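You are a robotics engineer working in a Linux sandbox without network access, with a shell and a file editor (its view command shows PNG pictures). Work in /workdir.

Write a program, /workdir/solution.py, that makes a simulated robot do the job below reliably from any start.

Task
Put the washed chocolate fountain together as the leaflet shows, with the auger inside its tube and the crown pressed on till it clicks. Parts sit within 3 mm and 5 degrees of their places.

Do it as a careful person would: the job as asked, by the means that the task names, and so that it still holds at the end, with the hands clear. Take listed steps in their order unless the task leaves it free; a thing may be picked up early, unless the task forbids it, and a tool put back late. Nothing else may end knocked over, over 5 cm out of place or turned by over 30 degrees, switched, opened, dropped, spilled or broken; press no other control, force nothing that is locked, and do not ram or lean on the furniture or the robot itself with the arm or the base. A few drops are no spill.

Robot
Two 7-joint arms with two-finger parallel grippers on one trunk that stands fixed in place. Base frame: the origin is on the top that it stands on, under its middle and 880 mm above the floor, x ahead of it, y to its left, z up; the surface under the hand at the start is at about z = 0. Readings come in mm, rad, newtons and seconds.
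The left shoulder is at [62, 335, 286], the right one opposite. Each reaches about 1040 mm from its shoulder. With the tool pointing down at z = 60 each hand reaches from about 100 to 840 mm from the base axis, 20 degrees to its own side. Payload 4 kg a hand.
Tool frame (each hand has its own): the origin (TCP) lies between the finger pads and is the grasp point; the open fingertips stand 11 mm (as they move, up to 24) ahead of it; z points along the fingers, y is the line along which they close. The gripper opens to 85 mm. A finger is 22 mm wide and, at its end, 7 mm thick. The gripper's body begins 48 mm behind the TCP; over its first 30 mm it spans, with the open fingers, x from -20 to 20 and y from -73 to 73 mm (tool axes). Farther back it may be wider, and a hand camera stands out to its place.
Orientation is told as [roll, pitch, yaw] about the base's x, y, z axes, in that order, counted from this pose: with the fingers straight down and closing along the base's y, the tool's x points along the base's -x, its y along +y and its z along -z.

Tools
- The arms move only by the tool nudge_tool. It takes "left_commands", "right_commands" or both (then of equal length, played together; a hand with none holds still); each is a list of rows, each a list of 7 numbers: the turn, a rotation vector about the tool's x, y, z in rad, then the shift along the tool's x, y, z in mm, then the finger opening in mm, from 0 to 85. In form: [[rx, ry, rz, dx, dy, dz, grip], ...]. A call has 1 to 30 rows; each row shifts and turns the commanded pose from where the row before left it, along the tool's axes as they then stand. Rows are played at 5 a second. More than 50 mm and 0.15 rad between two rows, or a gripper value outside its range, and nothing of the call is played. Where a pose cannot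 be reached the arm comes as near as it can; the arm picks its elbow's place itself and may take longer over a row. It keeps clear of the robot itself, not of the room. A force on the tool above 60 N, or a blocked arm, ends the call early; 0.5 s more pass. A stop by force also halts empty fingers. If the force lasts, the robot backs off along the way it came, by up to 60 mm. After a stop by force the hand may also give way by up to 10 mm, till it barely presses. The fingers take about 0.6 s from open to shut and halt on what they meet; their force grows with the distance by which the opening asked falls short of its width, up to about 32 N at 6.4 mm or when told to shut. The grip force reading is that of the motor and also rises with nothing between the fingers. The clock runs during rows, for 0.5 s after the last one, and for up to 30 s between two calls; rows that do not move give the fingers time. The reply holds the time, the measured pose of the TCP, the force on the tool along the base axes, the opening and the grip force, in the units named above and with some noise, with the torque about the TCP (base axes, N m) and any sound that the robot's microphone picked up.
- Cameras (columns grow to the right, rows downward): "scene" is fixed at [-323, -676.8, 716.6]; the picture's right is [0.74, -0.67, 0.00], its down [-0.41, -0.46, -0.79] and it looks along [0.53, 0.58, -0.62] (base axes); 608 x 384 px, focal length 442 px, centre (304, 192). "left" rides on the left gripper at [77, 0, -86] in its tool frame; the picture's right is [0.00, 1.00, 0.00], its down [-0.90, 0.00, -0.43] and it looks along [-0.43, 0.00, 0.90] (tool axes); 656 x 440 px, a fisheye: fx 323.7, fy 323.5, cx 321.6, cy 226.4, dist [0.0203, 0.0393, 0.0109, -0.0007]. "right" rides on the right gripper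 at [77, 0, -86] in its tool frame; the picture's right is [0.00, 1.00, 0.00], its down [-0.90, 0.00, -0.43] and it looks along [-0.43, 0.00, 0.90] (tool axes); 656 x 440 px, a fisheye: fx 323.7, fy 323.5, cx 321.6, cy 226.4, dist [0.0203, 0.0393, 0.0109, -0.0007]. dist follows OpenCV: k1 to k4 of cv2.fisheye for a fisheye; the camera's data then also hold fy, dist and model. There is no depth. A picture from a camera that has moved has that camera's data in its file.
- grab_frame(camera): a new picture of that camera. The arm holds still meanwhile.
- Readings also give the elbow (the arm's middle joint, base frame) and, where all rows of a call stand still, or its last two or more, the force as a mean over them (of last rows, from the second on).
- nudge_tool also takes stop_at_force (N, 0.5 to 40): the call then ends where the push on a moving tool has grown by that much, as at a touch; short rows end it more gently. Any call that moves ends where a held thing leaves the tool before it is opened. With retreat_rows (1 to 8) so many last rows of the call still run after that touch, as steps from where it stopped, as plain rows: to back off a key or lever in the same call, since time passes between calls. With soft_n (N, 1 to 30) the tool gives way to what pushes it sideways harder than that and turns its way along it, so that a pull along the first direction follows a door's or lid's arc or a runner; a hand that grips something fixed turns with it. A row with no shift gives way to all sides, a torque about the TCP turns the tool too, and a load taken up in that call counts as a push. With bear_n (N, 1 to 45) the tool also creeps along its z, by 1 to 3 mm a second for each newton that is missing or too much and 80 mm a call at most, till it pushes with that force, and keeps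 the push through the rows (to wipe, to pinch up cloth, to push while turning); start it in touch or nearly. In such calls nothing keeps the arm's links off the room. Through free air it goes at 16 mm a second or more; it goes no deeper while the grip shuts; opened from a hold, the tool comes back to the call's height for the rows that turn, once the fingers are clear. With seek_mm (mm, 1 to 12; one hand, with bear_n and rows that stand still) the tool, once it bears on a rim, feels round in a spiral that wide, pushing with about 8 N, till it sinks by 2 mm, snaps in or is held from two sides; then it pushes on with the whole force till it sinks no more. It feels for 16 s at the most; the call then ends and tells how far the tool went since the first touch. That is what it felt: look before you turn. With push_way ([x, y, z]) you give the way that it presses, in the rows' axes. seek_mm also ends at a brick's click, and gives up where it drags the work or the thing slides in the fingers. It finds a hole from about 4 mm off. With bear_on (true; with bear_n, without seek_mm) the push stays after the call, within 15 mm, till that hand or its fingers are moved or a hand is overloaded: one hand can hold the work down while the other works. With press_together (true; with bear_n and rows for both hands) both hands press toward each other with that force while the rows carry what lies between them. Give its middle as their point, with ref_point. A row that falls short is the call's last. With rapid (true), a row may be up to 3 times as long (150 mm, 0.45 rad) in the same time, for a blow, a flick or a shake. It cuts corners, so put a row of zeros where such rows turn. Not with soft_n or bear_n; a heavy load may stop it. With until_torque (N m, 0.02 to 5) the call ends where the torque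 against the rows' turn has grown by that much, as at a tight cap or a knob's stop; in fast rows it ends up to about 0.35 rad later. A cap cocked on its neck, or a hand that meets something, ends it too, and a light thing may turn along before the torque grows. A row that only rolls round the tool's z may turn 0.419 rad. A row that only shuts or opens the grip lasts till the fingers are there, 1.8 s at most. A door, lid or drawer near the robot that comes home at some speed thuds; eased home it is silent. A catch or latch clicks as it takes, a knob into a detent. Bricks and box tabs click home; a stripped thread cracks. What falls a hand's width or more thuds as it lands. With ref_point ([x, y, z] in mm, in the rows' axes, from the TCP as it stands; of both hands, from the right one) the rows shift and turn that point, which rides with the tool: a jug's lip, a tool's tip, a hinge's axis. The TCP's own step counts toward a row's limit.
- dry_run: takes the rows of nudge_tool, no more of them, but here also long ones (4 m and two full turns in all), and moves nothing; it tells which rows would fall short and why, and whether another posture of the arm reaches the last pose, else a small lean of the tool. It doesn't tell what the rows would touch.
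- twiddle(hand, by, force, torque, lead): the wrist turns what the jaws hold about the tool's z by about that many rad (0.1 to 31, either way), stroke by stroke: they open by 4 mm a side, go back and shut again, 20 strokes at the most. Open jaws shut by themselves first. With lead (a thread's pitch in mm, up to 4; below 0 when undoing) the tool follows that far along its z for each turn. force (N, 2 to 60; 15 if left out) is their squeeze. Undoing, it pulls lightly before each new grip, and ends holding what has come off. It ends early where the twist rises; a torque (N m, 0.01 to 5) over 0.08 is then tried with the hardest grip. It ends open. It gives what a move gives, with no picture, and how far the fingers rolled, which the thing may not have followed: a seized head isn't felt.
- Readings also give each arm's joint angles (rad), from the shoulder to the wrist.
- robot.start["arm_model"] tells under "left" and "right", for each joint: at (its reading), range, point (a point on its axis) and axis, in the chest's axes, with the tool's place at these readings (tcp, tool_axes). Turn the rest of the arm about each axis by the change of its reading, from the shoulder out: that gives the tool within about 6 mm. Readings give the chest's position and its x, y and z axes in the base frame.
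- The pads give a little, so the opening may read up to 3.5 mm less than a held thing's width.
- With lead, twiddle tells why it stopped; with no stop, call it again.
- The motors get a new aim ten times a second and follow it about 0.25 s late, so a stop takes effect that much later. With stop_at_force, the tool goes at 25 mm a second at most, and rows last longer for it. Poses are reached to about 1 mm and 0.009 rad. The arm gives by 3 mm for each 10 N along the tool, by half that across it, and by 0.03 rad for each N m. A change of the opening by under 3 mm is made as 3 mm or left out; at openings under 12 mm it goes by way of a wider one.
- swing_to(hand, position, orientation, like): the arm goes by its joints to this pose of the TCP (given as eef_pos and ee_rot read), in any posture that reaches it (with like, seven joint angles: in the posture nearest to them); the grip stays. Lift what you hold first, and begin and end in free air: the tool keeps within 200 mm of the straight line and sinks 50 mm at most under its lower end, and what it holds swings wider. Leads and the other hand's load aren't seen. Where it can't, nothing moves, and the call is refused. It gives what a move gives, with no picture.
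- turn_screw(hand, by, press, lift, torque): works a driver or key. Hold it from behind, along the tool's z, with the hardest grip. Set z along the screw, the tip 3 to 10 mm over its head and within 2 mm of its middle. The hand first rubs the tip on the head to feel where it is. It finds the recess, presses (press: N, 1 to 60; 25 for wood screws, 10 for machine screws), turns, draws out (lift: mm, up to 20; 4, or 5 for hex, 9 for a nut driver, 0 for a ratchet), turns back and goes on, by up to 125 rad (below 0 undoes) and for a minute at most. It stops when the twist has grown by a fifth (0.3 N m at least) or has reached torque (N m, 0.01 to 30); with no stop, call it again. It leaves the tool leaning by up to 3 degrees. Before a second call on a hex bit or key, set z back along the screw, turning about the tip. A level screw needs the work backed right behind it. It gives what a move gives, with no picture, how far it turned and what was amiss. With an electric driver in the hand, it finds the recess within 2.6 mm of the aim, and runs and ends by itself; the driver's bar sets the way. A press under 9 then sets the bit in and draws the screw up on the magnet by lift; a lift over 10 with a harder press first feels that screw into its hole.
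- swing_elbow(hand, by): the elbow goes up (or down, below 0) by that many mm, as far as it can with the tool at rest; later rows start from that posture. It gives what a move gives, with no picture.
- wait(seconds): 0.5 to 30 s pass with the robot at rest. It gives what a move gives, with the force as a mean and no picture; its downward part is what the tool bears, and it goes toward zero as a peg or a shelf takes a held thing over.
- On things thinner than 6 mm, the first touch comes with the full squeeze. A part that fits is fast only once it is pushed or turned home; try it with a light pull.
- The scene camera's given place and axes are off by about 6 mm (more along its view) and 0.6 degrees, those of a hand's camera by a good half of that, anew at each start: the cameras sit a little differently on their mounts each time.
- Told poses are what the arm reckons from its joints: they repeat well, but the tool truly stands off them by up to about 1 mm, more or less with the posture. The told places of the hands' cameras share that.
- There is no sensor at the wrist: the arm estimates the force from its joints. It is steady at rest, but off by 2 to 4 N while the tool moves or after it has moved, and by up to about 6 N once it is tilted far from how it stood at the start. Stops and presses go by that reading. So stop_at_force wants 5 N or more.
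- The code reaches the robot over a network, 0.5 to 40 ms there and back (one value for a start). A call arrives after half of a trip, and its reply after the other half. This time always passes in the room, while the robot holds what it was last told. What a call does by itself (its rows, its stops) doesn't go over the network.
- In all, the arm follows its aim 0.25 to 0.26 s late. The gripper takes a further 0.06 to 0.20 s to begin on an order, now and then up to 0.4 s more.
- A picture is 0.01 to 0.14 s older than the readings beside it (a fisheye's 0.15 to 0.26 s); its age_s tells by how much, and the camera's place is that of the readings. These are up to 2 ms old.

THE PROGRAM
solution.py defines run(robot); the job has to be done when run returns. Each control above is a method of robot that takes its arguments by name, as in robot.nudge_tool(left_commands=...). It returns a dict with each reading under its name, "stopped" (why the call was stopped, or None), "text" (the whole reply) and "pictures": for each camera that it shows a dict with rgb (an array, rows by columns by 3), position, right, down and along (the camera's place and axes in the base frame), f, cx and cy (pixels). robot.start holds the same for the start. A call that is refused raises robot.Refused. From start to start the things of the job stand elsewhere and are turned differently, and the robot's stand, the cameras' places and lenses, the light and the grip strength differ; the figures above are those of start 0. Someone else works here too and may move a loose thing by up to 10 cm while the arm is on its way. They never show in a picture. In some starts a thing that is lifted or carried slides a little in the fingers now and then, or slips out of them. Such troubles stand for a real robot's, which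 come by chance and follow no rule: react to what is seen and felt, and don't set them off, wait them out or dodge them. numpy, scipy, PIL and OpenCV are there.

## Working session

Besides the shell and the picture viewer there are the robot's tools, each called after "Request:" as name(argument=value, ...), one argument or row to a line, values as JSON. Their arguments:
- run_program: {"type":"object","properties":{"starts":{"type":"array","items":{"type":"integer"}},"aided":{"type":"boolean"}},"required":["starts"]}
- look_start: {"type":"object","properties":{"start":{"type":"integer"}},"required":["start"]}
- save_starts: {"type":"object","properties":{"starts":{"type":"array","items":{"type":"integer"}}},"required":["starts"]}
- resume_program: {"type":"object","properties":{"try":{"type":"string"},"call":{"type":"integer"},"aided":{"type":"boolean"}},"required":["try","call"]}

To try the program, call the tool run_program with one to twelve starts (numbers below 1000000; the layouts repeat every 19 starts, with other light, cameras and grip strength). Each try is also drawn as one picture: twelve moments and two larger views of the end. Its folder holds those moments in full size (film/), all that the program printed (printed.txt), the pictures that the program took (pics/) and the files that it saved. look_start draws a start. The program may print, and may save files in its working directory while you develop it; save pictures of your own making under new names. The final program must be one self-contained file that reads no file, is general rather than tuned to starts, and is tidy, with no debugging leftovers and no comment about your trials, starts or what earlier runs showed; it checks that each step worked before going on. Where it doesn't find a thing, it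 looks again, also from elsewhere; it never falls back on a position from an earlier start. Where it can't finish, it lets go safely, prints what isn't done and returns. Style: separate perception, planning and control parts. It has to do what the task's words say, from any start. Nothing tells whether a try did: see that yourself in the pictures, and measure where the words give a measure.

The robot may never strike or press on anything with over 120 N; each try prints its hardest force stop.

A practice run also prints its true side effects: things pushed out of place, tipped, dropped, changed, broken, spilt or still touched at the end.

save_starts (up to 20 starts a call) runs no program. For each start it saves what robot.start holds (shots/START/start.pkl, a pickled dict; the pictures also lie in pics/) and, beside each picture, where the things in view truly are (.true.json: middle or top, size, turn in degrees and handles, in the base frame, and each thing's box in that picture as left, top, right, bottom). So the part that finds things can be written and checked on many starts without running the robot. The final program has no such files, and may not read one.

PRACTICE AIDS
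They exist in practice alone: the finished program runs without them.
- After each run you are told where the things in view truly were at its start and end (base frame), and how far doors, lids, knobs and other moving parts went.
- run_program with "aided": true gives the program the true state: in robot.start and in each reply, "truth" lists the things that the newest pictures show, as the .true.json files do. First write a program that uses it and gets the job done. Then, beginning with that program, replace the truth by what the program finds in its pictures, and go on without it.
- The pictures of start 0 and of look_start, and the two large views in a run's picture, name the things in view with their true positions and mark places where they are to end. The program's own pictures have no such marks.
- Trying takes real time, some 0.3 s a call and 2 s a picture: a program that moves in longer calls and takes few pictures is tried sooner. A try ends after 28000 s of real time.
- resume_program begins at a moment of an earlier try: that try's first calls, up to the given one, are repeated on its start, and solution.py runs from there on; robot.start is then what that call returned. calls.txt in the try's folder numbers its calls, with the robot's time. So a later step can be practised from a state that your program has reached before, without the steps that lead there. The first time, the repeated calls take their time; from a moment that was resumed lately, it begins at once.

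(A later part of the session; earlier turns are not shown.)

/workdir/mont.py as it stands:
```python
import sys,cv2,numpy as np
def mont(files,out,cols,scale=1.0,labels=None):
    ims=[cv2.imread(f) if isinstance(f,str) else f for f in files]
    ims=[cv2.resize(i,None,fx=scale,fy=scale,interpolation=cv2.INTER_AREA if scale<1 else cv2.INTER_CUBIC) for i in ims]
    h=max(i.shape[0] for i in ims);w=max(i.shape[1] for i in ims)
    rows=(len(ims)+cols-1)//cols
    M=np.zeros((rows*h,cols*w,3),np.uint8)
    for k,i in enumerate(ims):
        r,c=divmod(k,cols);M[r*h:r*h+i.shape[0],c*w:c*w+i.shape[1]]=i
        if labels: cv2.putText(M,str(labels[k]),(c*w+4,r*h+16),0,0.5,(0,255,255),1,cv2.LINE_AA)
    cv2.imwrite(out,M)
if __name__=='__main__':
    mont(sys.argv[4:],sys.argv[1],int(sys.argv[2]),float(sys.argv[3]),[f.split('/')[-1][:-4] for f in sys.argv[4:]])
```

```bash
cd /workdir && cat src/46_transfer.py src/50_scene.py
```

```text
LEANS = (0.0, 0.2, 0.4, 0.6, 0.85, 1.05, 1.3, 1.55)
AZIMUTHS = np.radians(np.arange(0, 360, 15))
SPARE_OPENING = 15.0                             # the open fingers stand this much wider than a part


def raised(tcp, tool, balls, height):
    """The pose lifted, if need be, till all these balls are above the height."""
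    z, radii = np.moveaxis(placed_balls(balls, tcp, tool)[..., 2:], -1, 0)
    return tcp + UP * np.maximum(height - (z - radii).min(axis=-1), 0)[..., None], tool


def clearance(bodies, balls):
    """The least distance of these placed balls from the bodies."""
    gaps = [(body.distance(balls[..., :3]) - balls[..., 3]).min(axis=-1) for body in bodies]
    return np.minimum.reduce([np.full(balls.shape[:-2], np.inf), *gaps])


@dataclass
class Grasp:
    """A way to take a part: the camera's side, the hand's lean, how far down the pads reach."""
    body: Body
    toward: np.ndarray
    lean: float
    depth: float
    lying: bool                                      # whether the part lies now, or is to be laid down

    def pose(self, back=0.0):
        """The tool's pose at the grip, or drawn back from it along the fingers."""
        axis = self.body.axis
        toward = unit(self.toward - axis * (self.toward @ axis)[..., None])
        tool = tool_axes(toward, axis, np.full(toward.shape[:-1], self.lean))
        c, s = np.cos(self.lean), max(np.sin(self.lean), 1e-6)
        rise = 0.35 * self.depth
        inside = (min(22 * c, rise * c / s) - min(30 * s, rise * s / c)) / 2
        if self.lying:
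            inside = max(inside, 22 * c - 8)         # the pads end 8 mm under a lying part's axis
        lowest_corner = self.body.top - self.depth * axis - inside * toward
        return lowest_corner - tool @ [-11.0, 0.0, fingertip(self.body.shape.width) + back], tool

    @property
    def stand_offs(self):
        """How far back the hand takes its first and its last look at the part."""
        last = 22 + min(self.depth / np.cos(self.lean), 38)
        return last + 75, last


@dataclass
class Site:
    """Where a part's foot is to be, the height where it first meets something, and what it goes on."""
    foot: np.ndarray
    entry: float
    stack: list
    lying: bool = False

    def standing(self, held):
        """What is to stand upright here: a held part, or a flat thing that covers it as it lies."""
        if not self.lying:
            return held
        up = unit(held.axis * held.axis[2] - UP)
        return Body(LYING, held.middle - held.shape.radius * up, up)

    def at(self, height):
        return self.foot + UP * (np.asarray(height, float)[..., None] - self.foot[2])

    def above(self, room):
        return self.at(max(self.entry + 18, room.travel_height))

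    def holds(self, body):
        """Whether a part at this pose is home."""
        offset = body.foot - self.foot
        return body.tilt < 0.08 and norm(offset[:2]) < 5 and abs(offset[2]) < body.shape.slack + 0.3


def carrying_pose(held, foot, like):
    """The pose, near the axes `like`, that stands a held part upright with its foot here."""
    tool = shortest_turn(like @ held.axis, UP) @ like
    return foot - tool @ held.foot, tool


def lowest_reach(held, site):
    """How low a held part's foot can go before the hand itself would meet the stack."""
    heights = np.linspace(site.entry, site.foot[2], 60)
    balls = placed_balls(hand_balls(held.shape.width)[FINGERS:], *carrying_pose(held, site.at(heights), TOOL_DOWN))
    return heights[max(np.cumprod(clearance(site.stack, balls) > 6).sum() - 1, 0)]


def path_cost(room, legs, balls):
    """What it costs to take a hand low along these postures: infinite if it could meet something."""
    q = np.concatenate(legs)
    gap = room.gap(q, balls[FINGERS:], Room.ABOVE_FLAT).min(axis=0)
    fingers = placed_balls(balls[:FINGERS], *room.chain.forward(q)[:2])
    gap = np.minimum(gap, clearance(room.bodies, fingers).min(axis=0))
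    on_counter = (fingers[..., 2] - fingers[..., 3]).min(axis=(0, 2)) < 3
    cost = 0.004 * np.maximum(28 - gap, 0) ** 2 + 0.015 * room.crowding(q, balls).max(axis=0)
    return np.where((gap < 3) | on_counter, np.inf, cost)


def plan_placing(room, start, held, site, aside=np.zeros(3)):
    """Postures, best first, from which a held part can be put on the site; and their costs.

    They stand off from over the site by `aside`, in the tool's axes.
    """
    held = site.standing(held)
    empty = hand_balls(held.shape.width + SPARE_OPENING)
    tcp, tool = carrying_pose(held, site.above(room), turn(UP * AZIMUTHS[:, None]) @ TOOL_DOWN)
    index, q = room.chain.postures(tcp + tool @ aside, tool)
    laden = np.vstack([hand_balls(held.shape.width), load_balls(held)])
    usable = room.gap(q, laden) > 10
    index, q = index[usable], q[usable]
    if not len(q):
        return q, np.zeros(0)
    tcp, tool = tcp[index], tool[index]
    drop = lowest_reach(held, site) - site.foot[2]
    down = tcp - site.above(room) + site.foot + drop * UP, tool
    clear = max(site.above(room)[2], site.foot[2] + held.shape.height + 25)
    legs, cost = rehearse(room.chain, q, [(tcp, tool), down, raised(*down, empty, clear)])
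    cost += path_cost(room.without(*(body.shape for body in site.stack)), legs, empty)
    cost += 0.03 * drop + (0 if start is None else 0.25 * norm(q - start))
    order = np.argsort(cost)[:np.isfinite(cost).sum()]
    return q[order], cost[order]


def plan_pick(room, start, body, site, failed_leans=()):
    """Ways to take a loose part so that it can be put on the site: (cost, posture, grasp), best first."""
    shape, ways = body.shape, []
    room, empty = room.without(shape), hand_balls(shape.width + SPARE_OPENING)
    best_lean = 1.3 if site.lying else shape.lean
    ends = [body, body.flipped()] if body.tilt > 1 and (shape is COLLAR or site.lying) else [body]
    for lean, depth, end in itertools.product(sorted(LEANS, key=lambda a: abs(a - best_lean)), shape.depths, ends):
        dislike = 2.5 * abs(lean - best_lean) + 0.3 * shape.depths.index(depth) + 0.7 * failed_leans.count(lean)
        if lean in shape.blind_leans or ways and dislike + 1 > min(way[0] for way in ways):
            continue
        downhill = unit(np.cross(end.axis, np.cross(end.axis, UP + [1e-3, 0, 0])))
        grasp = Grasp(end, turn(end.axis * AZIMUTHS[:, None]) @ downhill, lean, depth, body.tilt > 1 or site.lying)
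        tcp, tool = grasp.pose()
        first_look = grasp.pose(grasp.stand_offs[0])
        index, q = room.chain.postures(*raised(*first_look, empty, room.travel_height))
        usable = (tool[index, 2, 2] < -0.42) & (room.gap(q, empty) > 10)
        usable &= clearance([end], placed_balls(empty, tcp, tool))[index] > 0.5
        index, q = index[usable], q[usable]
        if not len(q):
            continue
        held = end.in_tool(tcp[0], tool[0])
        grip = tcp[index], tool[index]
        lifted = raised(*grip, load_balls(held), room.lift_height(body.middle))
        legs, cost = rehearse(room.chain, q, [(first_look[0][index], grip[1]), grip, lifted])
        cost += path_cost(room, legs, empty) + 0.15 * norm(q - start) + dislike
        if not np.isfinite(cost).any():
            continue
        placings, placing_costs = plan_placing(room, None, held, site)
        if len(placings):
            cost += (placing_costs + 0.3 * norm(placings - legs[-1][-1][:, None])).min(axis=1)
            ways += [(cost[i], q[i], replace(grasp, toward=grasp.toward[index[i]]))
                     for i in np.flatnonzero(np.isfinite(cost))]
    return sorted(ways, key=lambda way: way[0])


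def side_steps(shot, held, above, guide):
    """Steps aside from over the site, in the tool's axes, best first, to see the guide past a load."""
    tcp, tool = carrying_pose(held, above, TOOL_DOWN)
    steps = np.vstack([np.zeros(3), *(r * heading(AZIMUTHS[::2]) for r in (50, 70, 95, 130, 180, 240))])
    rim = guide.top + heading(AZIMUTHS) * (guide.shape.radius + 7)
    points = ((rim - steps[:, None] - tcp) @ tool).reshape(-1, 3)
    eye = (shot.eye - shot.tcp) @ shot.axes
    seen = shot.shows(shot.tcp + points @ shot.axes.T) & ~held.shape.hides(held.local(points), held.local(eye))
    worth = seen.reshape(len(steps), -1).mean(axis=1) - 0.0015 * norm(steps)
    return steps[np.argsort(-worth)] @ tool


def free_spots(shot, bodies, radius, near_to):
    """Bare places on the counter that this shot shows, where a part could be stood; best first."""
    spots = np.array([(x, y, 0.0) for x in range(170, 341, 15) for y in range(-480, 481, 15)])
    patch = np.vstack([r * heading(AZIMUTHS) for r in np.linspace(4, radius + 13, 8)])
    where = shot.index(shot.project(spots[:, None] + patch))
    grey = cv2.GaussianBlur(shot.rgb.mean(axis=2), (0, 0), 1.2)[where] / shot.ground.mean()
    unevenness = np.ptp(grey, axis=1) / grey.mean(axis=1)
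    room = np.minimum.reduce([body.distance(spots + z * UP) for body in bodies for z in (10, 80)])
    bare = shot.free[where].all(axis=1) & (np.abs(np.log(grey.mean(axis=1))) < 0.5)
    bare &= (unevenness < 0.3 + 0.003 * radius) & (room > radius + 30)
    cost = 8 * unevenness - 0.02 * np.minimum(room, radius + 95)
    cost += 0.003 * norm(spots - near_to) + 0.01 * np.abs(spots[:, 0] - 290)
    chosen = []
    for spot in spots[bare][np.argsort(cost[bare])]:
        if all(norm(spot - other) > 50 for other in chosen):
            chosen.append(spot)
    return chosen


class Scene:
    """What is known of the counter: the fountain so far, the loose parts and what else stands near."""

    def __init__(self):
        self.stack, self.loose, self.crockery, self.snags = [], {}, [], []
        self.mislaid = dict.fromkeys(ORDER)          # parts to look for, each as last seen, or None

    @property
    def bodies(self):
        return [*self.stack, *self.loose.values(), *self.crockery, *self.snags]

    @property
    def unfitted(self):
        return [shape for shape in ORDER if not self.in_stack(shape)]

    def others(self, shape):
        return [body for body in self.bodies if body.shape is not shape]

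    def in_stack(self, shape):
        return next((body for body in self.stack if body.shape is shape), None)

    def mislay(self, shape, last_seen=None):
        self.mislaid[shape] = self.loose.pop(shape, last_seen)

    def lay(self, body):
        """Note where a loose part is."""
        before = self.mislaid.pop(body.shape, None) or self.loose.get(body.shape)
        self.loose[body.shape] = right_way_up(body, before) if before else body

    def seat(self, shape):
        """Note that a part is home in the fountain."""
        self.mislaid.pop(shape, None)
        self.stack.append(Body(shape, self.site(shape).foot))

    def floor(self, but=None):
        """How high the hands keep on their ways: over all that is loose, wherever it may be put."""
        tall = any(shape in self.unfitted and shape is not but for shape in (AUGER, TUBE))
        return Room.ABOVE_ALL if tall else Room.ABOVE_LOW

    def site(self, shape):
        """The place of a part in the fountain."""
        middle = self.in_stack(shape.guide).top
        return Site(np.array([middle[0], middle[1], shape.seat]), shape.entry, list(self.stack))

    def loose_on_fountain(self):
        return next((body for body in self.loose.values() if norm((body.middle - self.stack[0].foot)[:2]) < 30), None)

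    def fallen_on(self, shape):
        """The loose parts that lie against this one, or it itself if it lies."""
        body = self.loose.get(shape)
        return body and [other.shape for other in self.loose.values() if other.tilt > 1 and
                body.distance(other.at(np.linspace(0, other.shape.height, 20)[:, None])).min() < other.shape.radius + 4]
```

```bash
cd /workdir && cat src/60_hand.py src/62_arms.py
```

```text
# ======================================================================================
# Control
# ======================================================================================

class Trouble(Exception):
    """A step did not go as planned; the job looks again and tries it anew."""


class NoWay(Trouble):
    """An arm cannot get to where it was to go."""


class Hand:
    """One arm with its gripper and camera."""

    def __init__(self, robot, side):
        self.robot, self.side = robot, side
        start = robot.start
        self.chain = Chain(start["arm_model"][side], np.array(start["chest position"]),
                           np.array(start["chest axes"]))
        self.sign = np.sign(self.chain.shoulder[1])
        self.mount = Mount()
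        self.load = None                             # the part that it holds, in the tool frame
        self.parked = False
        self.heard_click = False
        self._read(start)
        self.grip = float(np.clip(self.opening, 0, 85))

    def _read(self, reply):
        self.reply = reply
        sounds = " ".join(line for line in reply["text"].splitlines() if line.startswith("heard"))
        self.heard_click |= "snap" in sounds or "click" in sounds
        if self.side + "_eef_pos" in reply:
            self.tcp = np.array(reply[self.side + "_eef_pos"], float)
            self.tool = Rotation.from_euler("xyz", reply[self.side + "_ee_rot"]).as_matrix() @ TOOL_DOWN
            self.q = np.array(reply[self.side + "_joint angles"], float)
            self.force = np.array(reply[self.side + "_contact_force"], float)  #dbg
            self.opening = float(reply[self.side + "_opening"])

    def _call(self, control, **arguments):
        """Call one of the robot's controls; gives why it was stopped, or None."""
        try:
            self._read(getattr(self.robot, control)(**arguments))
        except self.robot.Refused as refusal:
            raise NoWay(f"the {self.side} arm refused a move: {refusal}") from None
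        if self.slipped:
            raise Trouble(f"the {self.load.shape.name} slipped out of the {self.side} hand")
        return self.reply.get("stopped")

    @property
    def slipped(self):
        return bool(self.load) and abs(self.opening - self.load.shape.width) > 9

    @property
    def carried(self):
        return self.load.moved(self.tool, self.tcp)

    @property
    def balls(self):
        return np.vstack([hand_balls(self.opening), *([load_balls(self.load)] if self.load else [])])

    @property
    def fingertips(self):
        half = self.opening / 2 + 4
        return self.tcp + np.array([[0, y, fingertip(self.opening) - 3] for y in (-half, half)]) @ self.tool.T

    def outline(self, q):
        """Balls that cover the whole arm in a posture."""
        tcp, tool, points, _ = self.chain.forward(q)
        on_tool = placed_balls(self.balls, tcp, tool)
        return np.vstack([on_tool[on_tool[:, 3] > 11], arm_balls(points)])

    def rows(self, poses, length=40.0, angle=0.145):
        rows, now = [], (self.tcp, self.tool)
        for pose in poses:
            for step in steps_between(now, pose, length, angle):
                twist, shift = turn_vector(now[1].T @ step[1]), now[1].T @ (step[0] - now[0])
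                rows.append([*map(float, twist), *map(float, shift), self.grip])
                now = step
        return rows

    def play(self, rows, **options):
        """Play rows; gives why they were stopped, or None."""
        for first in range(0, len(rows), 30):
            stopped = self._call("nudge_tool", **{self.side + "_commands": rows[first:first + 30]}, **options)
            if stopped:
                return stopped
        return None

    def move(self, *poses, length=40.0):
        """Straight moves through free air."""
        stopped = self.play(self.rows(poses, length))
        if stopped:
            raise Trouble(f"the {self.side} hand was stopped: {stopped}")
        if norm(self.tcp - poses[-1][0]) > 12:
            raise NoWay(f"the {self.side} hand fell short of its aim")

    def shift(self, by):
        self.move((self.tcp + by, self.tool), length=25.0)

    def touch(self, pose, length):
        """Go toward a pose in rows of this length till the tool meets something; gives whether it did."""
        stopped = self.play(self.rows([pose], length), stop_at_force=6.0)
        if stopped and "changed by as much" not in stopped:
            raise Trouble(f"the {self.side} hand was stopped: {stopped}")
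        return bool(stopped)

    def feel(self, shift, length):
        start = self.tcp  #dbg
        met = self.touch((self.tcp + shift, self.tool), length)
        note('feel', shift, '->', self.tcp - start, 'F', self.force, met)  #dbg
        return met

    def ease_down(self, tcp, tool):
        """Come down on a pose in short steps, averaging out how far the arm strays from its aim."""
        met = self.touch((tcp + 6 * UP, tool), 4.0)
        for step, height in enumerate((6, 4, 2), start=2):
            miss, twist = tcp + height * UP - self.tcp, turn_vector(tool @ self.tool.T)
            met = met or self.touch((self.tcp + miss / step - 2 * UP, turn(twist / step) @ self.tool), 4.0)
        note('ease', self.tcp - tcp, np.degrees(turn_vector(self.tool @ tool.T)), met)  #dbg
        return met

    def press(self, force):
        """Push straight down with this force for a moment, then ease off."""
        self.play([[0.0] * 6 + [self.grip]] * 7, bear_n=force, push_way=(-UP @ self.tool).tolist())
        note('pressed', force, self.force, self.heard_click)  #dbg

    def rise(self, height):
        """Go straight up till the hand and its load are above this height."""
        tcp, tool = raised(self.tcp, self.tool, self.balls, height)
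        if tcp[2] > self.tcp[2] + 1:
            self.move((self.tcp + UP * min(24, tcp[2] - self.tcp[2]) / 2, tool), (tcp, tool), length=24.0)

        self.grip = float(opening)
        self.play([[0.0] * 6 + [self.grip]] * 2)

    def swing(self, goal):
        """Go by the joints to a posture, in short swings that keep to the straight joint move."""
        start = self.q
        count = int(np.ceil((np.abs(goal - start) / [1.5, 0.8, 1.5, 0.8, 1.5, 1.0, 3.0]).max()))
        for q in np.linspace(start, goal, count + 1)[1:]:
            tcp, tool = self.chain.forward(q)[:2]
            angles = Rotation.from_matrix(tool @ TOOL_DOWN).as_euler("xyz")
            stopped = self._call("swing_to", hand=self.side, position=tcp.tolist(), orientation=angles.tolist(),
                                 like=q.tolist())
            if stopped:
                raise Trouble(f"the {self.side} arm was stopped: {stopped}")

    def travel(self, room, goals):
        """Go through free air to the first of these postures that a way leads to; gives its index."""
        self.parked = False
        for index, goal in enumerate(goals[:8]):
            try:
                for via in room.route(self.q, goal, self.balls) or ():
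                    poses = room.glide(self.q, via, self.balls)
                    if poses:
                        self.move(*poses, length=48.0)
                    if np.abs(self.q - via).max() > 0.6 or not poses:
                        self.swing(via)
                    if np.array_equal(via, goal):
                        return index
            except NoWay:
                continue
        raise NoWay(f"the {self.side} arm found no way to its aim")

    def shoot(self):
        """A picture from the hand's camera, once the arm has come to rest."""
        time.sleep(0.35)
        self._call("grab_frame", camera=self.side)
        return Shot(self.reply["pictures"][self.side], self.mount, self.tcp, self.tool, self.opening)


class Arms:
    """Both arms: one works while the other waits at its own end of the counter."""

    def __init__(self, robot, scene):
        self.scene = scene
        self.hands = [Hand(robot, "left"), Hand(robot, "right")]

    def other(self, hand):
        return self.hands[hand is self.hands[0]]

    def room(self, hand, shape=None):
        """The room of a hand that is to deal with this part."""
        other = self.other(hand)
        shape = shape or (hand.load and hand.load.shape)
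        return Room(hand.chain, self.scene.bodies, other.outline(other.q), self.scene.floor(shape))

    def cleared_room(self, hand, shape):
        """The same, as it will be once the other arm is parked."""
        room, other = self.room(hand, shape), self.other(hand)
        if not other.parked:
            for q in plan_parking(self.room(other), other.q, other.balls)[:1]:
                room.other_arm = other.outline(q)
        return room

    def draw_back(self):
        """Bring the hands out from under the shelf."""
        for hand in self.hands:
            if hand.tcp[0] > 270:
                hand.move((np.r_[270, hand.tcp[1:]], hand.tool))

    def lift(self, hand):
        """Go straight up to where a hand and its load are free to travel."""
        hand.rise(self.room(hand).lift_height(hand.tcp))

    def park(self, hand):
        if not hand.parked:
            room = self.room(hand)
            hand.travel(room, plan_parking(room, hand.q, hand.balls))
            hand.parked = True

    def use(self, hand, shape=None):
        """Clear the way for a hand; gives its room."""
        self.park(self.other(hand))
        return self.room(hand, shape)

    def look(self, target, distance, azimuth=None, slant=0.1, hand=None):
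        """A shot of the target by this hand, or else by the nearer empty one; None if out of reach."""
        hand = hand or min(self.hands, key=lambda h: (bool(h.load), -h.sign * target[1]))
        room = replace(self.use(hand), floor=Room.ABOVE_ALL)
        try:
            hand.rise(room.travel_height)
            hand.travel(room, plan_view(room, hand.q, hand.balls, np.asarray(target, float), distance, azimuth, slant))
        except NoWay:
            return None
        return hand.shoot()

    def looks(self, target, distance, azimuths, slant=0.1, hand=None):
        return list(filter(None, (self.look(target, distance, azimuth, slant, hand) for azimuth in azimuths)))
```

```bash
cd /workdir && cat src/64_scout.py
```

```text
class Scout:
    """Moves the cameras about to find things, and keeps the scene up to date."""

    FAR, CLOSE = 400.0, 290.0

    def __init__(self, arms, scene):
        self.arms, self.scene = arms, scene
        self.surveyed = False
        self.turns = itertools.cycle((0.9, -0.9, 0.0, 1.6, -0.5))    # each new sweep looks from elsewhere

    def sweep(self, hand, turned=0.0):
        """Shots that cover a hand's half of the counter."""
        shots = [self.arms.look((300, y * hand.sign, 0), self.FAR, (azimuth + turned) * hand.sign, hand=hand)
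                 for y, azimuth in ((520, 0.4), (340, 0.0), (130, -0.3))]
        return list(filter(None, shots))

    def calibrate(self, hand, base, shots):
        """Look at the motor base from two sides, and learn from it how the hand's camera sits."""
        shots += self.arms.looks(base.middle, self.CLOSE, hand.sign * np.array([-1.7, 0.4]), hand=hand)
        return fit([base], [resting_prior(base)], shots, (7, 6, 5) + COARSE, calibrate=True)[0]

    def find_base(self):
        """Sweep the counter with both hands and find the motor base; gives the shots."""
        shots = []
        for turned, (first, second) in ((0.0, self.arms.hands), (0.9, self.arms.hands[::-1])):
            shots += self.sweep(first, turned)
            for guess in guesses([Body(BASE, np.zeros(3))], [Overhead(shot) for shot in shots], COUNTER, 2):
                base = self.calibrate(first, guess, shots)
                note('base', guess.score, base)  #dbg
                if base.score > LIKELY:
                    shots += self.sweep(second, turned)
                    self.scene.stack = [self.calibrate(second, base, shots)]
                    return shots
                for hand in self.arms.hands:
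                    hand.mount.error = np.zeros(6)
        raise Trouble("the motor base was not found")

    def survey(self):
        """Find everything, and learn how the cameras sit."""
        shots = self.find_base()
        overheads = [Overhead(shot) for shot in shots]
        for shape in (BOWL, LARGE, MIDDLE, SMALL, CROWN, COLLAR):
            self.choose(shape, find(shape, shots, overheads, self.scene.bodies))
        bodies = self.scene.bodies
        priors = [resting_prior(body) if levelled(body) else near(body, 10, 4, 0.15) for body in bodies]
        base, *loose = fit(bodies, priors, shots, (2.5, 2) + FINE, calibrate=True)
        self.scene.stack, self.scene.loose = [base], {body.shape: body for body in loose}
        note('calibrated', base, *loose, *[hand.mount.error * [1, 1, 1, 57, 57, 57] for hand in self.arms.hands])  #dbg
        overheads = [Overhead(shot) for shot in shots]
        self.scene.crockery = find_beaker(shots, overheads, self.scene.bodies)
        note('beaker', *self.scene.crockery)  #dbg
        for shape in (TUBE, AUGER):
            self.choose(shape, find(shape, shots, overheads, self.scene.bodies))

    def inspect(self, body):
        """Close shots of what may be this part.  A lying tube shows best from its ends, an auger from its sides."""
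        if body.tilt < 1 or not body.shape.long:
            return self.arms.looks(body.middle, self.CLOSE, (-0.8, 0.8), 0.3)
        along = np.arctan2(body.axis[1], body.axis[0])
        if body.shape is TUBE:
            return self.arms.looks(body.middle, self.CLOSE, along + np.array([0, np.pi]), 0.6)
        return self.arms.looks(body.middle, self.CLOSE, along + np.array([0.5, -0.5]) * np.pi, 0.25)

    def choose(self, shape, candidates):
        """Take one of these for the part, after a closer look if in doubt; gives whether it did."""
        note('candidates', *candidates[:3])  #dbg
        rivals = [body for body in candidates[:3] if body.score > max(0.18, 0.65 * candidates[0].score)]
        if rivals and rivals[0].score > (SURE if rivals[1:] or rivals[0].tilt > 1 else LIKELY + 0.05):
            self.scene.lay(rivals[0])
            return True
        found = []
        for body in rivals:
            if all(other.score < SURE - 0.05 and norm(other.middle - body.middle) > 40 for other in found):
                shots = self.inspect(body)
                found += find(shape, shots, [Overhead(shot) for shot in shots], self.scene.others(shape),
                              around(body.middle, 80), hint=body)[:1]
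                note('  closer', *found)  #dbg
        found = [body for body in found if body.score > LIKELY]
        if found:
            self.scene.lay(max(found, key=lambda b: b.score))
        return bool(found)

    def catch_up(self):
        """Find whatever is not yet known, or is no longer where it was seen."""
        scene = self.scene
        if not scene.stack:
            self.arms.draw_back()
            self.survey()
        if BASE in scene.mislaid:
            self.search_fountain()
            del scene.mislaid[BASE]
        for shape, last_seen in list(scene.mislaid.items()):
            self.search(shape, last_seen)
        if not self.surveyed:                       # it was stood to dry beside the auger
            scene.loose[TUBE], self.surveyed = right_way_up(scene.loose[TUBE], scene.loose[AUGER]), True
            note('way up', scene.loose[TUBE], scene.loose[TUBE].axis)  #dbg

    def search(self, shape, last_seen):
        """Find a part anew: first near where it was last seen, then all over the counter."""
        note('SEARCH', shape.name, last_seen)  #dbg

        def among(shots, area):
            overheads = [Overhead(shot) for shot in shots]
            return self.choose(shape, find(shape, shots, overheads, self.scene.others(shape), area))

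        if last_seen:
            spot = last_seen.middle * [1, 1, 0]
            if shape is self.scene.unfitted[0] and norm(spot - self.scene.stack[0].foot) < 60:
                if self.see_on_site(shape, self.arms.looks(self.scene.site(shape).at(shape.seat + shape.height / 2),
                                                           self.CLOSE, (-0.8, 0.8), 0.5)):
                    return
            if among(self.arms.looks(spot, self.FAR, (-0.7, 0.7)), around(spot, 200)):
                return
        side = last_seen.middle[1] if last_seen else 0
        turned = next(self.turns)
        for hand in sorted(self.arms.hands, key=lambda h: -h.sign * side):
            if among(self.sweep(hand, turned), COUNTER):
                return
        raise Trouble(f"the {shape.name} was not found")

    def search_fountain(self):
        """Find the fountain anew, near where it stood."""
        stack = self.scene.stack
        marker = stack[:2][-1]
        shots = self.arms.looks(marker.middle, self.FAR, (-0.7, 0.7))
        rough = guesses([Body(marker.shape, marker.foot * UP)], [Overhead(shot) for shot in shots],
                        around(marker.foot, 160), 3)
        shifts = [(body.foot - marker.foot) * [1, 1, 0] for body in rough]
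        found = [fit([body], [resting_prior(body)], shots, COARSE, [b.shifted(shift) for b in stack if b is not marker])[0]
                 for body, shift in zip(rough, shifts)]
        note('fountain', *found)  #dbg
        best = max(found, key=lambda b: b.score, default=None)
        if not best or best.score < LIKELY:
            raise Trouble("the fountain was not found")
        stack[:] = [body.shifted((best.foot - marker.foot) * [1, 1, 0]) for body in stack]

    def see_loose(self, body, shots):
        """Learn from the shots, the newest last, just where a loose part is; gives its pose."""
        others = self.scene.others(body.shape)
        seen = refine(body, shots, others)
        note('seen', seen, seen.middle - body.middle)  #dbg
        if seen.score < 0.28 or norm(seen.middle - body.middle) > 12 or not still_there(seen, shots[-1], others):
            raise Trouble(f"the {body.shape.name} is not where it was")
        self.scene.lay(seen)
        return seen

    def see_load(self, hand):
        """Take a shot and learn from it how the hand holds its part; gives the shot."""
        shot, carried = hand.shoot(), hand.carried
        seen = find_held(carried, shot)
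        note('load', seen, 'change', (seen.foot - carried.foot) @ hand.tool, np.degrees((seen.axis - carried.axis) @ hand.tool))  #dbg
        if seen.score > 0.25:
            hand.load = seen.in_tool(hand.tcp, hand.tool)
        shot.carried = [hand.carried]
        return shot

    def see_stack(self, shots, guide):
        """Learn from shots just where the fountain and its guiding part stand."""
        stack = self.scene.stack
        marker = stack[:2][-1]
        seen, = fit([marker], [near(marker, 10, 0.7, 0.003)], shots, (6, 5) + COARSE, self.scene.others(marker.shape))
        note('marker', seen, seen.foot - marker.foot)  #dbg
        if seen.score < 0.25:
            self.scene.mislay(BASE)
            raise Trouble("the fountain is not where it was")
        stack[:] = [body.shifted((seen.foot - marker.foot) * [1, 1, 0]) for body in stack]
        index = [body.shape for body in stack].index(guide)
        seen, = fit([stack[index]], [near(stack[index], 2, 0.7, 0.008)], shots, COARSE[2:], self.scene.others(guide))
        note('guide', seen, seen.top - stack[index].top)  #dbg
        if seen.score > 0.25:
            stack[index] = Body(guide, np.r_[seen.top[:2], guide.seat])

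    def see_on_site(self, shape, shots, caught_too=True):
        """Learn from shots whether a part is on its seat, or caught above it; gives whether it is."""
        site = self.scene.site(shape)
        seen = find_on_site(shape, site, shots)
        note('ON SITE', seen, seen.foot - site.foot, site.holds(seen))  #dbg
        if seen.score > LIKELY - 0.05 and site.holds(seen):
            self.scene.seat(shape)
        elif seen.score > LIKELY + 0.05 and caught_too:
            self.scene.lay(seen)
        else:
            return False
        return True
```

```bash
cd /workdir && cat src/70_job.py; cat dev/dbg.py
```

```text
SEARCH_STEPS = [np.zeros(3)] * 2 + [r * heading(2.4 * k) for k, r in enumerate(np.linspace(0.8, 2.6, 14))]


class Job:
    """Puts the fountain together, part by part."""

    MOST_STEPS = 20                                  # spent on one part before the job is given up

    def __init__(self, robot):
        self.scene = Scene()
        self.arms = Arms(robot, self.scene)
        self.scout = Scout(self.arms, self.scene)
        self.taken_from, self.failed_leans = {}, {shape: [] for shape in ORDER}
        self.presses = 0
        self.crown_clicked = self.tube_has_lain = self.tube_upside_down = False

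    def plan(self, body, sites):
        """The first of the sites that a part can be brought to, the best hand for it and its ways."""
        for site in sites:
            plans = []
            for hand in sorted(self.arms.hands, key=lambda h: -h.sign * body.middle[1]):
                if not plans or plans[0][0] > 1.8:
                    ways = plan_pick(self.arms.cleared_room(hand, body.shape), hand.q, body, site,
                                     self.failed_leans[body.shape])
                    if ways:
                        plans.append((ways[0][0] + 0.6 * (hand.sign * body.middle[1] < 0), site, hand, ways))
            if plans:
                return min(plans, key=lambda plan: plan[0])[1:]
        self.scene.snags.clear()
        raise NoWay(f"neither hand can take the {body.shape.name}")

    def pick(self, shape, sites):
        """Take a loose part so that it can be put on one of the sites, and lift it; gives hand and site."""
        try:
            site, hand, ways = self.plan(self.scene.loose[shape], sites)
            self.grip(shape, hand, ways)
        except Trouble:
            self.scene.mislay(shape)
            raise
        body = self.scene.loose.pop(shape)
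        held = body.in_tool(hand.tcp, hand.tool)
        hand.load = Body(shape, held.foot * [1, 0, 1], unit(held.axis * [1, 0, 1]))
        self.taken_from.setdefault(shape, body.middle * [1, 1, 0])
        self.scene.snags.clear()
        self.failed_leans[shape].clear()
        self.arms.lift(hand)
        return hand, site

    def grip(self, shape, hand, ways):
        """Close in on a loose part, looking at it twice on the way, and shut the fingers on it."""
        room = self.arms.use(hand, shape)
        hand.set_grip(shape.width + SPARE_OPENING)
        cost, _, grasp = ways[hand.travel(room, [way[1] for way in ways])]
        note('PICK', shape.name, hand.side, 'cost', cost, 'lean', grasp.lean, 'depth', grasp.depth, 'toward', grasp.toward)  #dbg
        self.failed_leans[shape].append(grasp.lean)
        shots = []
        for back in grasp.stand_offs:
            hand.move(grasp.pose(back), length=30.0)
            shots.append(hand.shoot())
            grasp.body = self.scout.see_loose(grasp.body, shots)
        hand.move(grasp.pose(back - 3))
        tcp, tool = grasp.pose()
        if hand.feel(tcp - hand.tcp, 5.0) and norm(hand.tcp - tcp) > 5:
            self.scene.snags += [Body(SNAG, tip - 8 * UP) for tip in hand.fingertips]
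            raise Trouble(f"the fingers met something on their way to the {shape.name}")
        note('at grip', (hand.tcp - tcp) @ tool)  #dbg
        if norm(hand.tcp - tcp) > 1.0:
            hand.move((tcp, tool))
        hand.set_grip(0)
        note('gripped', hand.opening, hand.force, (hand.tcp - tcp) @ tool)  #dbg
        if abs(hand.opening - shape.width) > 4:
            hand.set_grip(shape.width + SPARE_OPENING)
            raise Trouble(f"the fingers did not close on the {shape.name}")

    def carry(self, hand):
        """Bring a held part over the fountain, looking at the fountain on the way."""
        shape = hand.load.shape
        shot = self.scout.see_load(hand)
        room, site = self.arms.use(hand), self.scene.site(shape)
        for aside in side_steps(shot, hand.load, site.above(room), self.scene.in_stack(shape.guide))[:40]:
            goals, costs = plan_placing(room, hand.q, hand.load, site, aside)
            if len(goals):
                break
        note('CARRY aside', aside, costs[:1])  #dbg
        hand.travel(room, goals)
        self.scout.see_stack([self.scout.see_load(hand)], shape.guide)
        hand.move(carrying_pose(hand.load, self.scene.site(shape).above(room), hand.tool), length=25.0)

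    def lower(self, hand, site):
        """Lower a held part onto its site, feeling round for the way in where it catches."""
        shape, height = hand.load.shape, site.entry
        hand.move(carrying_pose(hand.load, site.at(height + 14), hand.tool), length=25.0)
        for count, step in enumerate(SEARCH_STEPS):
            met = False
            if count % 4 == 0 or count == 1:
                self.scout.see_load(hand)
                met = hand.ease_down(*carrying_pose(hand.load, site.at(height + 3) + step, hand.tool))
            else:
                hand.shift(step - SEARCH_STEPS[count - 1])
            lowest = lowest_reach(hand.load, site)
            end = lowest - 4 * (lowest < site.foot[2] + 1)
            for level, length in ((max(height - 6, end), 2.0), (end + 12, 5.0), (end, 2.0)):
                left = hand.carried.foot[2] - level
                met = met or left > 1 and hand.feel(-left * UP, length)
            height = hand.carried.foot[2]
            note('LOWERED', shape.name, 'step', step, 'foot', hand.carried.foot - site.foot, 'lowest', lowest - site.foot[2])  #dbg
            if height < lowest + shape.slack + 0.4 * count or shape is CROWN and hand.heard_click:
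                return
            if height > site.entry + 2:              # nothing stands that high: the part has slid down
                hand.load, height = hand.load.shifted((site.entry + 1 - height) * UP @ hand.tool), site.entry + 1
            hand.shift(4 * UP)
        raise Trouble(f"the {shape.name} did not go onto its place")

    def let_go(self, hand):
        shape, hand.load = hand.load.shape, None
        hand.set_grip(shape.width + SPARE_OPENING)

    def spare_sites(self, body, lying=False):
        """Places on the counter for a part, best first: a long one is stood there, or else laid down."""
        shape = body.shape
        if not shape.long and shape in self.taken_from:
            return [Site(self.taken_from[shape], 22.0, [])]
        near_to = np.array([280.0, np.clip(body.middle[1], -280, 280), 0.0])
        if self.scene.in_stack(AUGER):
            near_to = (near_to + self.taken_from[BOWL]) / 2
        sites = []
        for shot in self.arms.looks(near_to, Scout.FAR, (None,)):
            for radius, count in ((shape.radius, 0 if lying else 4), (LYING.radius - 8, 3)):
                spots = free_spots(shot, self.scene.bodies, radius, near_to)
                note('spots', radius, *spots[:count])  #dbg
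                sites += [Site(spot, 12.0, [], lying=radius > shape.radius) for spot in spots[:count]]
        if not sites:
            raise NoWay(f"there is no place to put the {shape.name} down")
        return sites

    def set_down(self, hand, sites):
        """Put a held part on the first of these places on the counter that the hand can reach."""
        self.scout.see_load(hand)
        room = self.arms.use(hand)
        for site in sites:
            goals, _ = plan_placing(room, hand.q, hand.load, site)
            if len(goals):
                break
        hand.travel(room, goals)
        self.scout.see_load(hand)
        held = site.standing(hand.load)
        hand.move(carrying_pose(held, site.at(site.entry + 18), hand.tool), length=25.0)
        if not hand.ease_down(*carrying_pose(held, site.at(site.entry), hand.tool)):
            hand.feel(-(site.entry + 8) * UP, 2.0)
        self.scene.loose[hand.load.shape] = levelled(hand.carried) or hand.carried
        note('SET DOWN', self.scene.loose[hand.load.shape])  #dbg
        self.let_go(hand)
        self.arms.lift(hand)

    def put_aside(self, shape, lying=False):
        hand, site = self.pick(shape, self.spare_sites(self.scene.loose[shape], lying))
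        self.set_down(hand, [site])

    def take_apart(self):
        """One step toward turning the tube over: take the top part off; in the end lay the tube down."""
        scene = self.scene
        body = scene.loose_on_fountain()
        if not body and scene.in_stack(TUBE):
            body = scene.stack.pop()
            scene.loose[body.shape] = body
        if body:
            self.put_aside(body.shape)
            return
        if scene.loose[TUBE].tilt < 1:
            self.put_aside(TUBE, lying=True)
        scene.loose[TUBE], self.tube_upside_down = scene.loose[TUBE].flipped(), False

    def fit_part(self, shape):
        """Fetch a part, put it on the fountain and see that it is home."""
        hand = next((hand for hand in self.arms.hands if hand.load), None)
        hand = hand or self.pick(shape, [self.scene.site(shape)])[0]
        self.carry(hand)
        site = self.scene.site(shape)
        hand.heard_click = False
        self.lower(hand, site)
        if shape is CROWN:
            hand.press(14.0)
            self.crown_clicked = hand.heard_click
        self.scene.mislay(shape, hand.carried)
        self.let_go(hand)
        hand.rise(max(self.scene.floor(shape) + 18, site.entry + 18, shape.seat + shape.height + 25))
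        if shape is AUGER:                           # it shows faintly from here; its touch has told
            self.scene.seat(shape)
        else:
            self.scout.see_on_site(shape, [hand.shoot()], caught_too=False)

    def press_crown(self):
        """Press the crown home with the fingertips on its rim."""
        site = self.scene.site(CROWN)
        opening = 2 * CROWN.radius - 10
        under_tips = Body(CROWN, (fingertip(opening) + CROWN.height) * UP, -UP)
        for hand in sorted(self.arms.hands, key=lambda h: h.parked):
            room = self.arms.use(hand)
            goals, _ = plan_placing(room.without(CROWN), hand.q, under_tips, site, -15 * UP)
            if len(goals):
                break
        hand.set_grip(opening)
        hand.travel(room, goals)
        self.scout.see_stack([hand.shoot()], CROWN)
        site = replace(site, foot=self.scene.in_stack(CROWN).foot)
        hand.heard_click = False
        if not hand.ease_down(*carrying_pose(under_tips, site.at(site.entry), hand.tool)):
            hand.feel(-(site.entry - CROWN.seat + 4) * UP, 2.0)
        hand.press(36.0)
        self.crown_clicked = hand.heard_click
        hand.play(hand.rows([(hand.tcp + 8 * UP, hand.tool)]))
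        hand.rise(site.entry + CROWN.height + 25)
        self.presses += 1
        # The crown clicks onto one end of the tube alone, and a fallen tube may have been stood wrongly.
        self.tube_upside_down = self.tube_has_lain and self.presses == 2 and not self.crown_clicked

    def recover(self, keep=None):
        """After a trouble: see what the hands still hold, get clear, and set down all but `keep`."""
        for hand in self.arms.hands:
            if hand.load:
                with suppress(Trouble):
                    hand.set_grip(0)
                if hand.slipped:
                    self.scene.mislay(hand.load.shape, hand.carried)
                    self.let_go(hand)
            self.arms.lift(hand)
        for hand in self.arms.hands:
            if hand.load and hand.load.shape is not keep:
                self.set_down(hand, self.spare_sites(hand.carried))

    def step(self):
        """Do the next thing that is to be done."""
        scene = self.scene
        if scene.mislaid or not self.scout.surveyed:
            self.scout.catch_up()
        elif self.tube_upside_down:
            self.take_apart()
        elif not scene.unfitted:
            self.press_crown()
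        elif fallen := scene.fallen_on(scene.unfitted[0]):
            self.tube_has_lain |= fallen[0] is TUBE
            self.put_aside(fallen[0])
        else:
            self.fit_part(scene.unfitted[0])

    def work(self):
        """Do the job; after each trouble, get clear, look again and try anew."""
        steps, setbacks, troubled = Counter(), Counter(), False
        while self.scene.unfitted or not self.crown_clicked and self.presses < 4:
            shape = next(iter(self.scene.unfitted), None)
            steps[shape] += 1
            if steps[shape] > self.MOST_STEPS:
                return
            try:
                if troubled:
                    self.recover(keep=shape if setbacks[shape] % 2 and not self.tube_upside_down else None)
                troubled = False
                self.step()
            except Trouble as trouble:
                note('TROUBLE', trouble)  #dbg
                print("Trouble:", trouble)
                setbacks[shape] += 1
                troubled = True

    def finish(self):
        """Leave the hands empty and clear of the fountain, and tell what is not done."""
        for step in (self.recover, self.put_down_anywhere, *(partial(self.arms.park, h) for h in self.arms.hands)):
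            try:
                step()
            except Trouble as trouble:
                print("Trouble:", trouble)
        undone = [f"the {shape.name} is not fitted" for shape in self.scene.unfitted]
        undone += [] if self.crown_clicked else ["the crown has not clicked home"]
        print("Not done: " + "; ".join(undone) if undone else "The fountain is put together.")

    def put_down_anywhere(self):
        """Lower whatever is still held onto what lies under it, and let go."""
        for hand in self.arms.hands:
            if hand.load:
                hand.feel(-min(hand.carried.foot[2], hand.carried.top[2]) * UP, 5.0)
                self.let_go(hand)
                hand.rise(Room.ABOVE_ALL)


def run(robot):
    job = Job(robot)
    job.work()
    job.finish()

import pickle, traceback
np.set_printoptions(precision=1,suppress=True,linewidth=300)
_n=[0]; _log=open('log.txt','a'); _truth={}; _held={}; _now=[0.]; _w0=time.time()
_NAMES={BASE:'fountain motor base',BOWL:'fountain bowl',AUGER:'fountain auger',TUBE:'fountain tube',COLLAR:'spacer collar',LARGE:'large fountain tier',MIDDLE:'middle fountain tier',SMALL:'small fountain tier',CROWN:'fountain crown',BEAKER:'beaker'}
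def _fmt(a):
    if isinstance(a,Body):
        t=_truth.get(_NAMES.get(a.shape)); e=''
        if t: e=' err'+_fmt(a.middle-t['centre'])+(f" T{t['tilt']}" if t.get('tilt') else '')
        return f"<{a.shape.name[:3]} {a.score:.2f} {_fmt(a.middle)} t{np.degrees(a.tilt):.1f}{e}>"
    if isinstance(a,np.ndarray): return '['+','.join(f'{x:.1f}' for x in a.ravel())+']'
    if isinstance(a,float): return f'{a:.2f}'
    return str(a)
def note(*a):
    _log.write(f'{_now[0]:.0f} '+' '.join(map(_fmt,a))+'\n'); _log.flush()
_shoot=Hand.shoot
def _dshoot(self):
    s=_shoot(self); _n[0]+=1
    pickle.dump(dict(picture=s.picture,side=self.side,tcp=self.tcp,tool=self.tool,opening=self.opening,q=self.q,mount=self.mount.error.copy(),truth=self.reply.get('truth'),time=_now[0],load=self.load and (self.load.shape.name,self.load.foot,self.load.axis),scene=[(b.shape.name,b.foot,b.axis) for b in _scene[0].bodies] if _scene else []),open(f'shot{_n[0]:03d}.pkl','wb'))
    note(f'  shot {_n[0]} {self.side} wall {time.time()-_w0:.0f}')
    return s
Hand.shoot=_dshoot
_scene=[]
_sinit=Scene.__init__
def _dsinit(self): _sinit(self); _scene[:]=[self]
Scene.__init__=_dsinit
def notes(reply):
    return [l[:170] for l in reply['text'].split('\n') if not any(l.startswith(k) for k in ('left_','right_','chest','time_s','hardest press','stops so far')) and 'allow a turn' not in l and 'changed by as much' not in l]
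_read=Hand._read
def _dread(self,reply):
    _read(self,reply); _now[0]=reply.get('time_s',_now[0])
    for t in reply.get('truth') or ():
        o=_truth.get(t['name']); sc=_scene[0] if _scene else None
        if self.load: _held[_NAMES[self.load.shape]]=True
        if o and norm(np.array(o['centre'])-t['centre'])>4 and not _held.get(t['name']): note('  MOVED',t['name'],o['centre'],t['centre'],'T',o.get('tilt'),t.get('tilt'))
        if not (self.load and _NAMES[self.load.shape]==t['name']): _held[t['name']]=False
        _truth[t['name']]=t
    n=[l for l in notes(reply) if 'picture' not in l and l.strip() and l.strip()!='taken']
    if n: note('  !',n)
Hand._read=_dread
_swing=Hand.swing
def _dswing(self,goal):
    t=_now[0]; q=self.q
    try: _swing(self,goal)
    except Trouble as e: note('  swing trouble',e,'from',q,'to',goal); raise
    note(f'  swing {self.side} {np.abs(goal-q).max():.2f} rad {_now[0]-t:.1f}s')
Hand.swing=_dswing
_travel=Hand.travel
def _dtravel(self,room,goals):
    t=_now[0]; w=time.time(); q=self.q
    try: i=_travel(self,room,goals)
    except Trouble as e: note('  travel trouble',e,len(goals),'from',q); raise
    note(f'  travel {self.side} #{i} {np.abs(self.q-q).max():.2f} rad {_now[0]-t:.1f}s tcp',self.tcp,'q',self.q,'qerr',np.abs(self.q-goals[i]).max())
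    return i
Hand.travel=_dtravel
_run=run
def run(robot):
    try: _run(robot)
    except Exception: note('CRASH',traceback.format_exc()[-900:]); print('CRASH',traceback.format_exc().strip().split('\n')[-1][-90:])
    note('END wall',time.time()-_w0)
```

```bash
cd /workdir && ls shots | head -50; ls dev; cat dev/util.py; cat dev/mkres.py; cat dev/sum.sh; cat dev/tplan3.py
```

```text
0
1
10
11
12
13
14
15
16
17
18
2
3
4
5
6
7
8
9
base.py
cam.py
cands.py
crop.py
d8.py
dbg.py
dims.py
e1.py
e2.py
e3.py
e4.py
e5.py
e6.py
e7.py
e8.py
ed.py
feat.py
joint.py
kin0.py
mkres.py
p1.py
p10.py
p11.py
p12.py
p2.py
p3.py
p4.py
p5.py
p6.py
p7.py
p8.py
p9.py
res.py
scan.py
slides.py
strips.py
sum.sh
t1.py
t2.py
t3.py
t4.py
t5.py
t6.py
t_load.py
t_still.py
tbeak.py
tdet.py
tdet2.py
tplan.py
tplan2.py
tplan3.py
undef.py
util.py
v1.py
v2.py
v3.py
import sys; sys.path.insert(0,'/workdir'); sys.path.insert(0,'/workdir/dev')
import pickle,glob,json
from lib import *
import lib
from mont import mont
import truth as TR
np.set_printoptions(precision=2,suppress=True,linewidth=200)
NAMES={'fountain motor base':BASE,'fountain bowl':BOWL,'fountain auger':AUGER,'fountain tube':TUBE,'spacer collar':COLLAR,'large fountain tier':LARGE,'middle fountain tier':MIDDLE,'small fountain tier':SMALL,'fountain crown':CROWN}
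def load(f): return pickle.load(open(f,'rb'))
def tbody(t):
    sh=NAMES[t['name']]; c=np.array(t['centre'],float)
    ax=UP.copy()
    if t['tilt']>60:
        a=np.radians(t['yaw']-90); tl=np.radians(t['tilt']); ax=heading(a)*np.sin(tl)+UP*np.cos(tl)
    b=Body(sh,c-ax*sh.height/2,ax)
    if t['tilt']==0: b.foot[2]=t['foot_top_z'][0]
    return b
def overlay(shot,bodies,centre=None,half=None,size=400,others=(),raw=False):
    img=np.ascontiguousarray(shot.picture['rgb'][...,::-1])
    if centre is None: u0=np.zeros(2); k=size/img.shape[1]; out=cv2.resize(img,None,fx=k,fy=k,interpolation=cv2.INTER_CUBIC); off=(k-1)/2
    else:
        c=shot.project(np.array(centre,float)); h=half*324/norm(centre-shot.eye); k=size/(2*h); u0=c-h; off=0
        out=cv2.warpAffine(img,np.array([[k,0,-u0[0]*k],[0,k,-u0[1]*k]]),(size,size),flags=cv2.INTER_CUBIC)
    if not raw:
      for b in bodies:
        s=Sighting(b,shot,[o for o in list(bodies)+list(others) if o is not b])
        if len(s.points)==0: continue
        w,_,miss,wt=s.match(b,np.zeros(3),0.8)
        for p,q in zip((shot.project(w)-u0)*k+off,wt):
            cv2.circle(out,(int(p[0]*8),int(p[1]*8)),8,(0,255,0) if q>0.35 else (255,0,255),-1,cv2.LINE_AA,3)
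    return out
SH={s.name:s for s in (BASE,BEAKER,*ORDER)}
def chains(st):
    d=load(f'shots/{st%19}/start.pkl')
    return {s:Chain(d['arm_model'][s],np.array(d['chest position']),np.array(d['chest axes'])) for s in ('left','right')}
def rec(run,n):
    fs=sorted(glob.glob(f'runs/{run}/shot*.pkl')); p=load(fs[n-1] if n>0 else fs[n])
    m=Mount(); m.error=p['mount']; s=Shot(p['picture'],m,p['tcp'],p['tool'],p['opening']); s.rec=p; s.side=p['side']; s.q=p['q']
    s.scene=[Body(SH[a],b,c) for a,b,c in p['scene'] if a in SH]; s.load=p['load'] and Body(SH[p['load'][0]],*p['load'][1:])
    s.body=lambda sh: next(b for b in s.scene if b.shape is sh)
    s.true=lambda sh: next((t for t in (p['truth'] or ()) if NAMES.get(t['name']) is sh),None)
    return s
"""python dev/mkres.py RUN SHOT body.py -> dev/res.py : restores the program's state of that shot (dev only)"""
import sys,pickle,base64,glob,re
sys.path.insert(0,'/workdir')
run,n,body=sys.argv[1],int(sys.argv[2]),sys.argv[3]
st=int(re.search(r'start(\d+)',run).group(1))
fs=sorted(glob.glob(f'/workdir/runs/{run}/shot*.pkl'))[:n]
recs=[pickle.load(open(f,'rb')) for f in fs]
mounts={r['side']:r['mount'].tolist() for r in recs}
p=recs[-1]
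d=pickle.load(open(f'/workdir/shots/{st%19}/start.pkl','rb'))
import json,numpy as np
am=json.loads(json.dumps(d['arm_model'],default=lambda a:np.asarray(a).tolist()))
out=f'''
_AM={am!r}
_MOUNTS={mounts!r}
_SCENE={[(a,b.tolist(),c.tolist()) for a,b,c in p['scene']]!r}
_LOAD={(p['side'],p['load'] and (p['load'][0],p['load'][1].tolist(),p['load'][2].tolist()))!r}
def restore(robot,nstack):
    robot.start.setdefault('arm_model',_AM)
    job=Job(robot); SH={{s.name:s for s in (BASE,BEAKER,SNAG,*ORDER)}}
    bs=[Body(SH[a],np.array(b),np.array(c)) for a,b,c in _SCENE]
    job.scene.stack=bs[:nstack]; job.scene.loose={{b.shape:b for b in bs[nstack:] if b.shape in ORDER}}; job.scene.crockery=[b for b in bs[nstack:] if b.shape not in ORDER]
    for h in job.arms.hands:
        h.mount.error=np.array(_MOUNTS[h.side]); h.parked=abs(h.tcp[1])>600
        if h.side==_LOAD[0] and _LOAD[1]: h.load=Body(SH[_LOAD[1][0]],np.array(_LOAD[1][1]),np.array(_LOAD[1][2])); h.grip=0.
    return job
'''+open(body).read()+'''
def run(robot):
    try: trial(robot)
    except Exception: note('CRASH',traceback.format_exc()[-900:]); print('CRASH',traceback.format_exc()[-300:])
'''
open('/workdir/dev/res.py','w').write(out)
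#!/bin/sh
# short digest of runs
for r in "$@"; do echo "== $r"; grep -E "TROUBLE|CRASH|MOVED|SEARCH|SET DOWN|way up|pressed|  ! |END|ON SITE.*False|Error|LOWERED.*step \[[^0]|LOWERED.*step \[0.[^0]" $r/log.txt | cut -c1-${W:-170} | head -${N:-25}; done
from tplan import *
from multiprocessing import Pool
def one(st):
    d,C,B,T=setup(st); O={s:b.middle*[1,1,0] for s,b in B.items()}
    q={s:plan_parking(Room(C[s],[],[],155),np.array(d[s+'_joint angles']),hand_balls(85))[0] for s in C}
    def outline(s):
        tcp,tool,p,_=C[s].forward(q[s]); b=placed_balls(hand_balls(85),tcp,tool); return np.vstack([b[b[:,3]>15],arm_balls(p)])
    def best(body,site,floor):
        o=''
        for side in C:
            w=plan_pick(Room(C[side],list(B.values()),outline('left' if side=='right' else 'right'),floor),q[side],body,site)
            o+=f' {side[0]} '+(f'{w[0][0]:.1f} l{w[0][2].lean} d{w[0][2].depth} n{len(w)}' if w else '-')
        return o
    B[TUBE]=right_way_up(B[TUBE],B[AUGER]); out=f'{st}'
    B[BOWL]=Body(BOWL,B[BASE].foot+55*UP); B[AUGER]=Body(AUGER,B[BASE].foot+60*UP)
    if B[TUBE].tilt>1: out+=' lay:'+best(B[TUBE],Site(O[BOWL],12.,[],True),90)
    for sh in ORDER: B[sh]=Body(sh,B[BASE].foot+sh.seat*UP)
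    for sh in ORDER[:1:-1]:
        if sh not in O: del B[sh]; continue
        out+=f' |{sh.name[:3]}'+best(B[sh],Site(O[sh],22.,[]) if sh is not TUBE else Site(O[BOWL]+[0,-60,0],12.,[]),90)
        B[sh]=Body(sh,O[sh]+8*UP)
    B[TUBE]=Body(TUBE,O[BOWL]+[0,-60,0]); out=out[out.index('|tub'):]+' lay'+best(B[TUBE],Site(O[BOWL],12.,[],True),90)
    return out
with Pool(4) as p: print('\n'.join(p.map(one,[12,7,8,11,16,0,4])))
```

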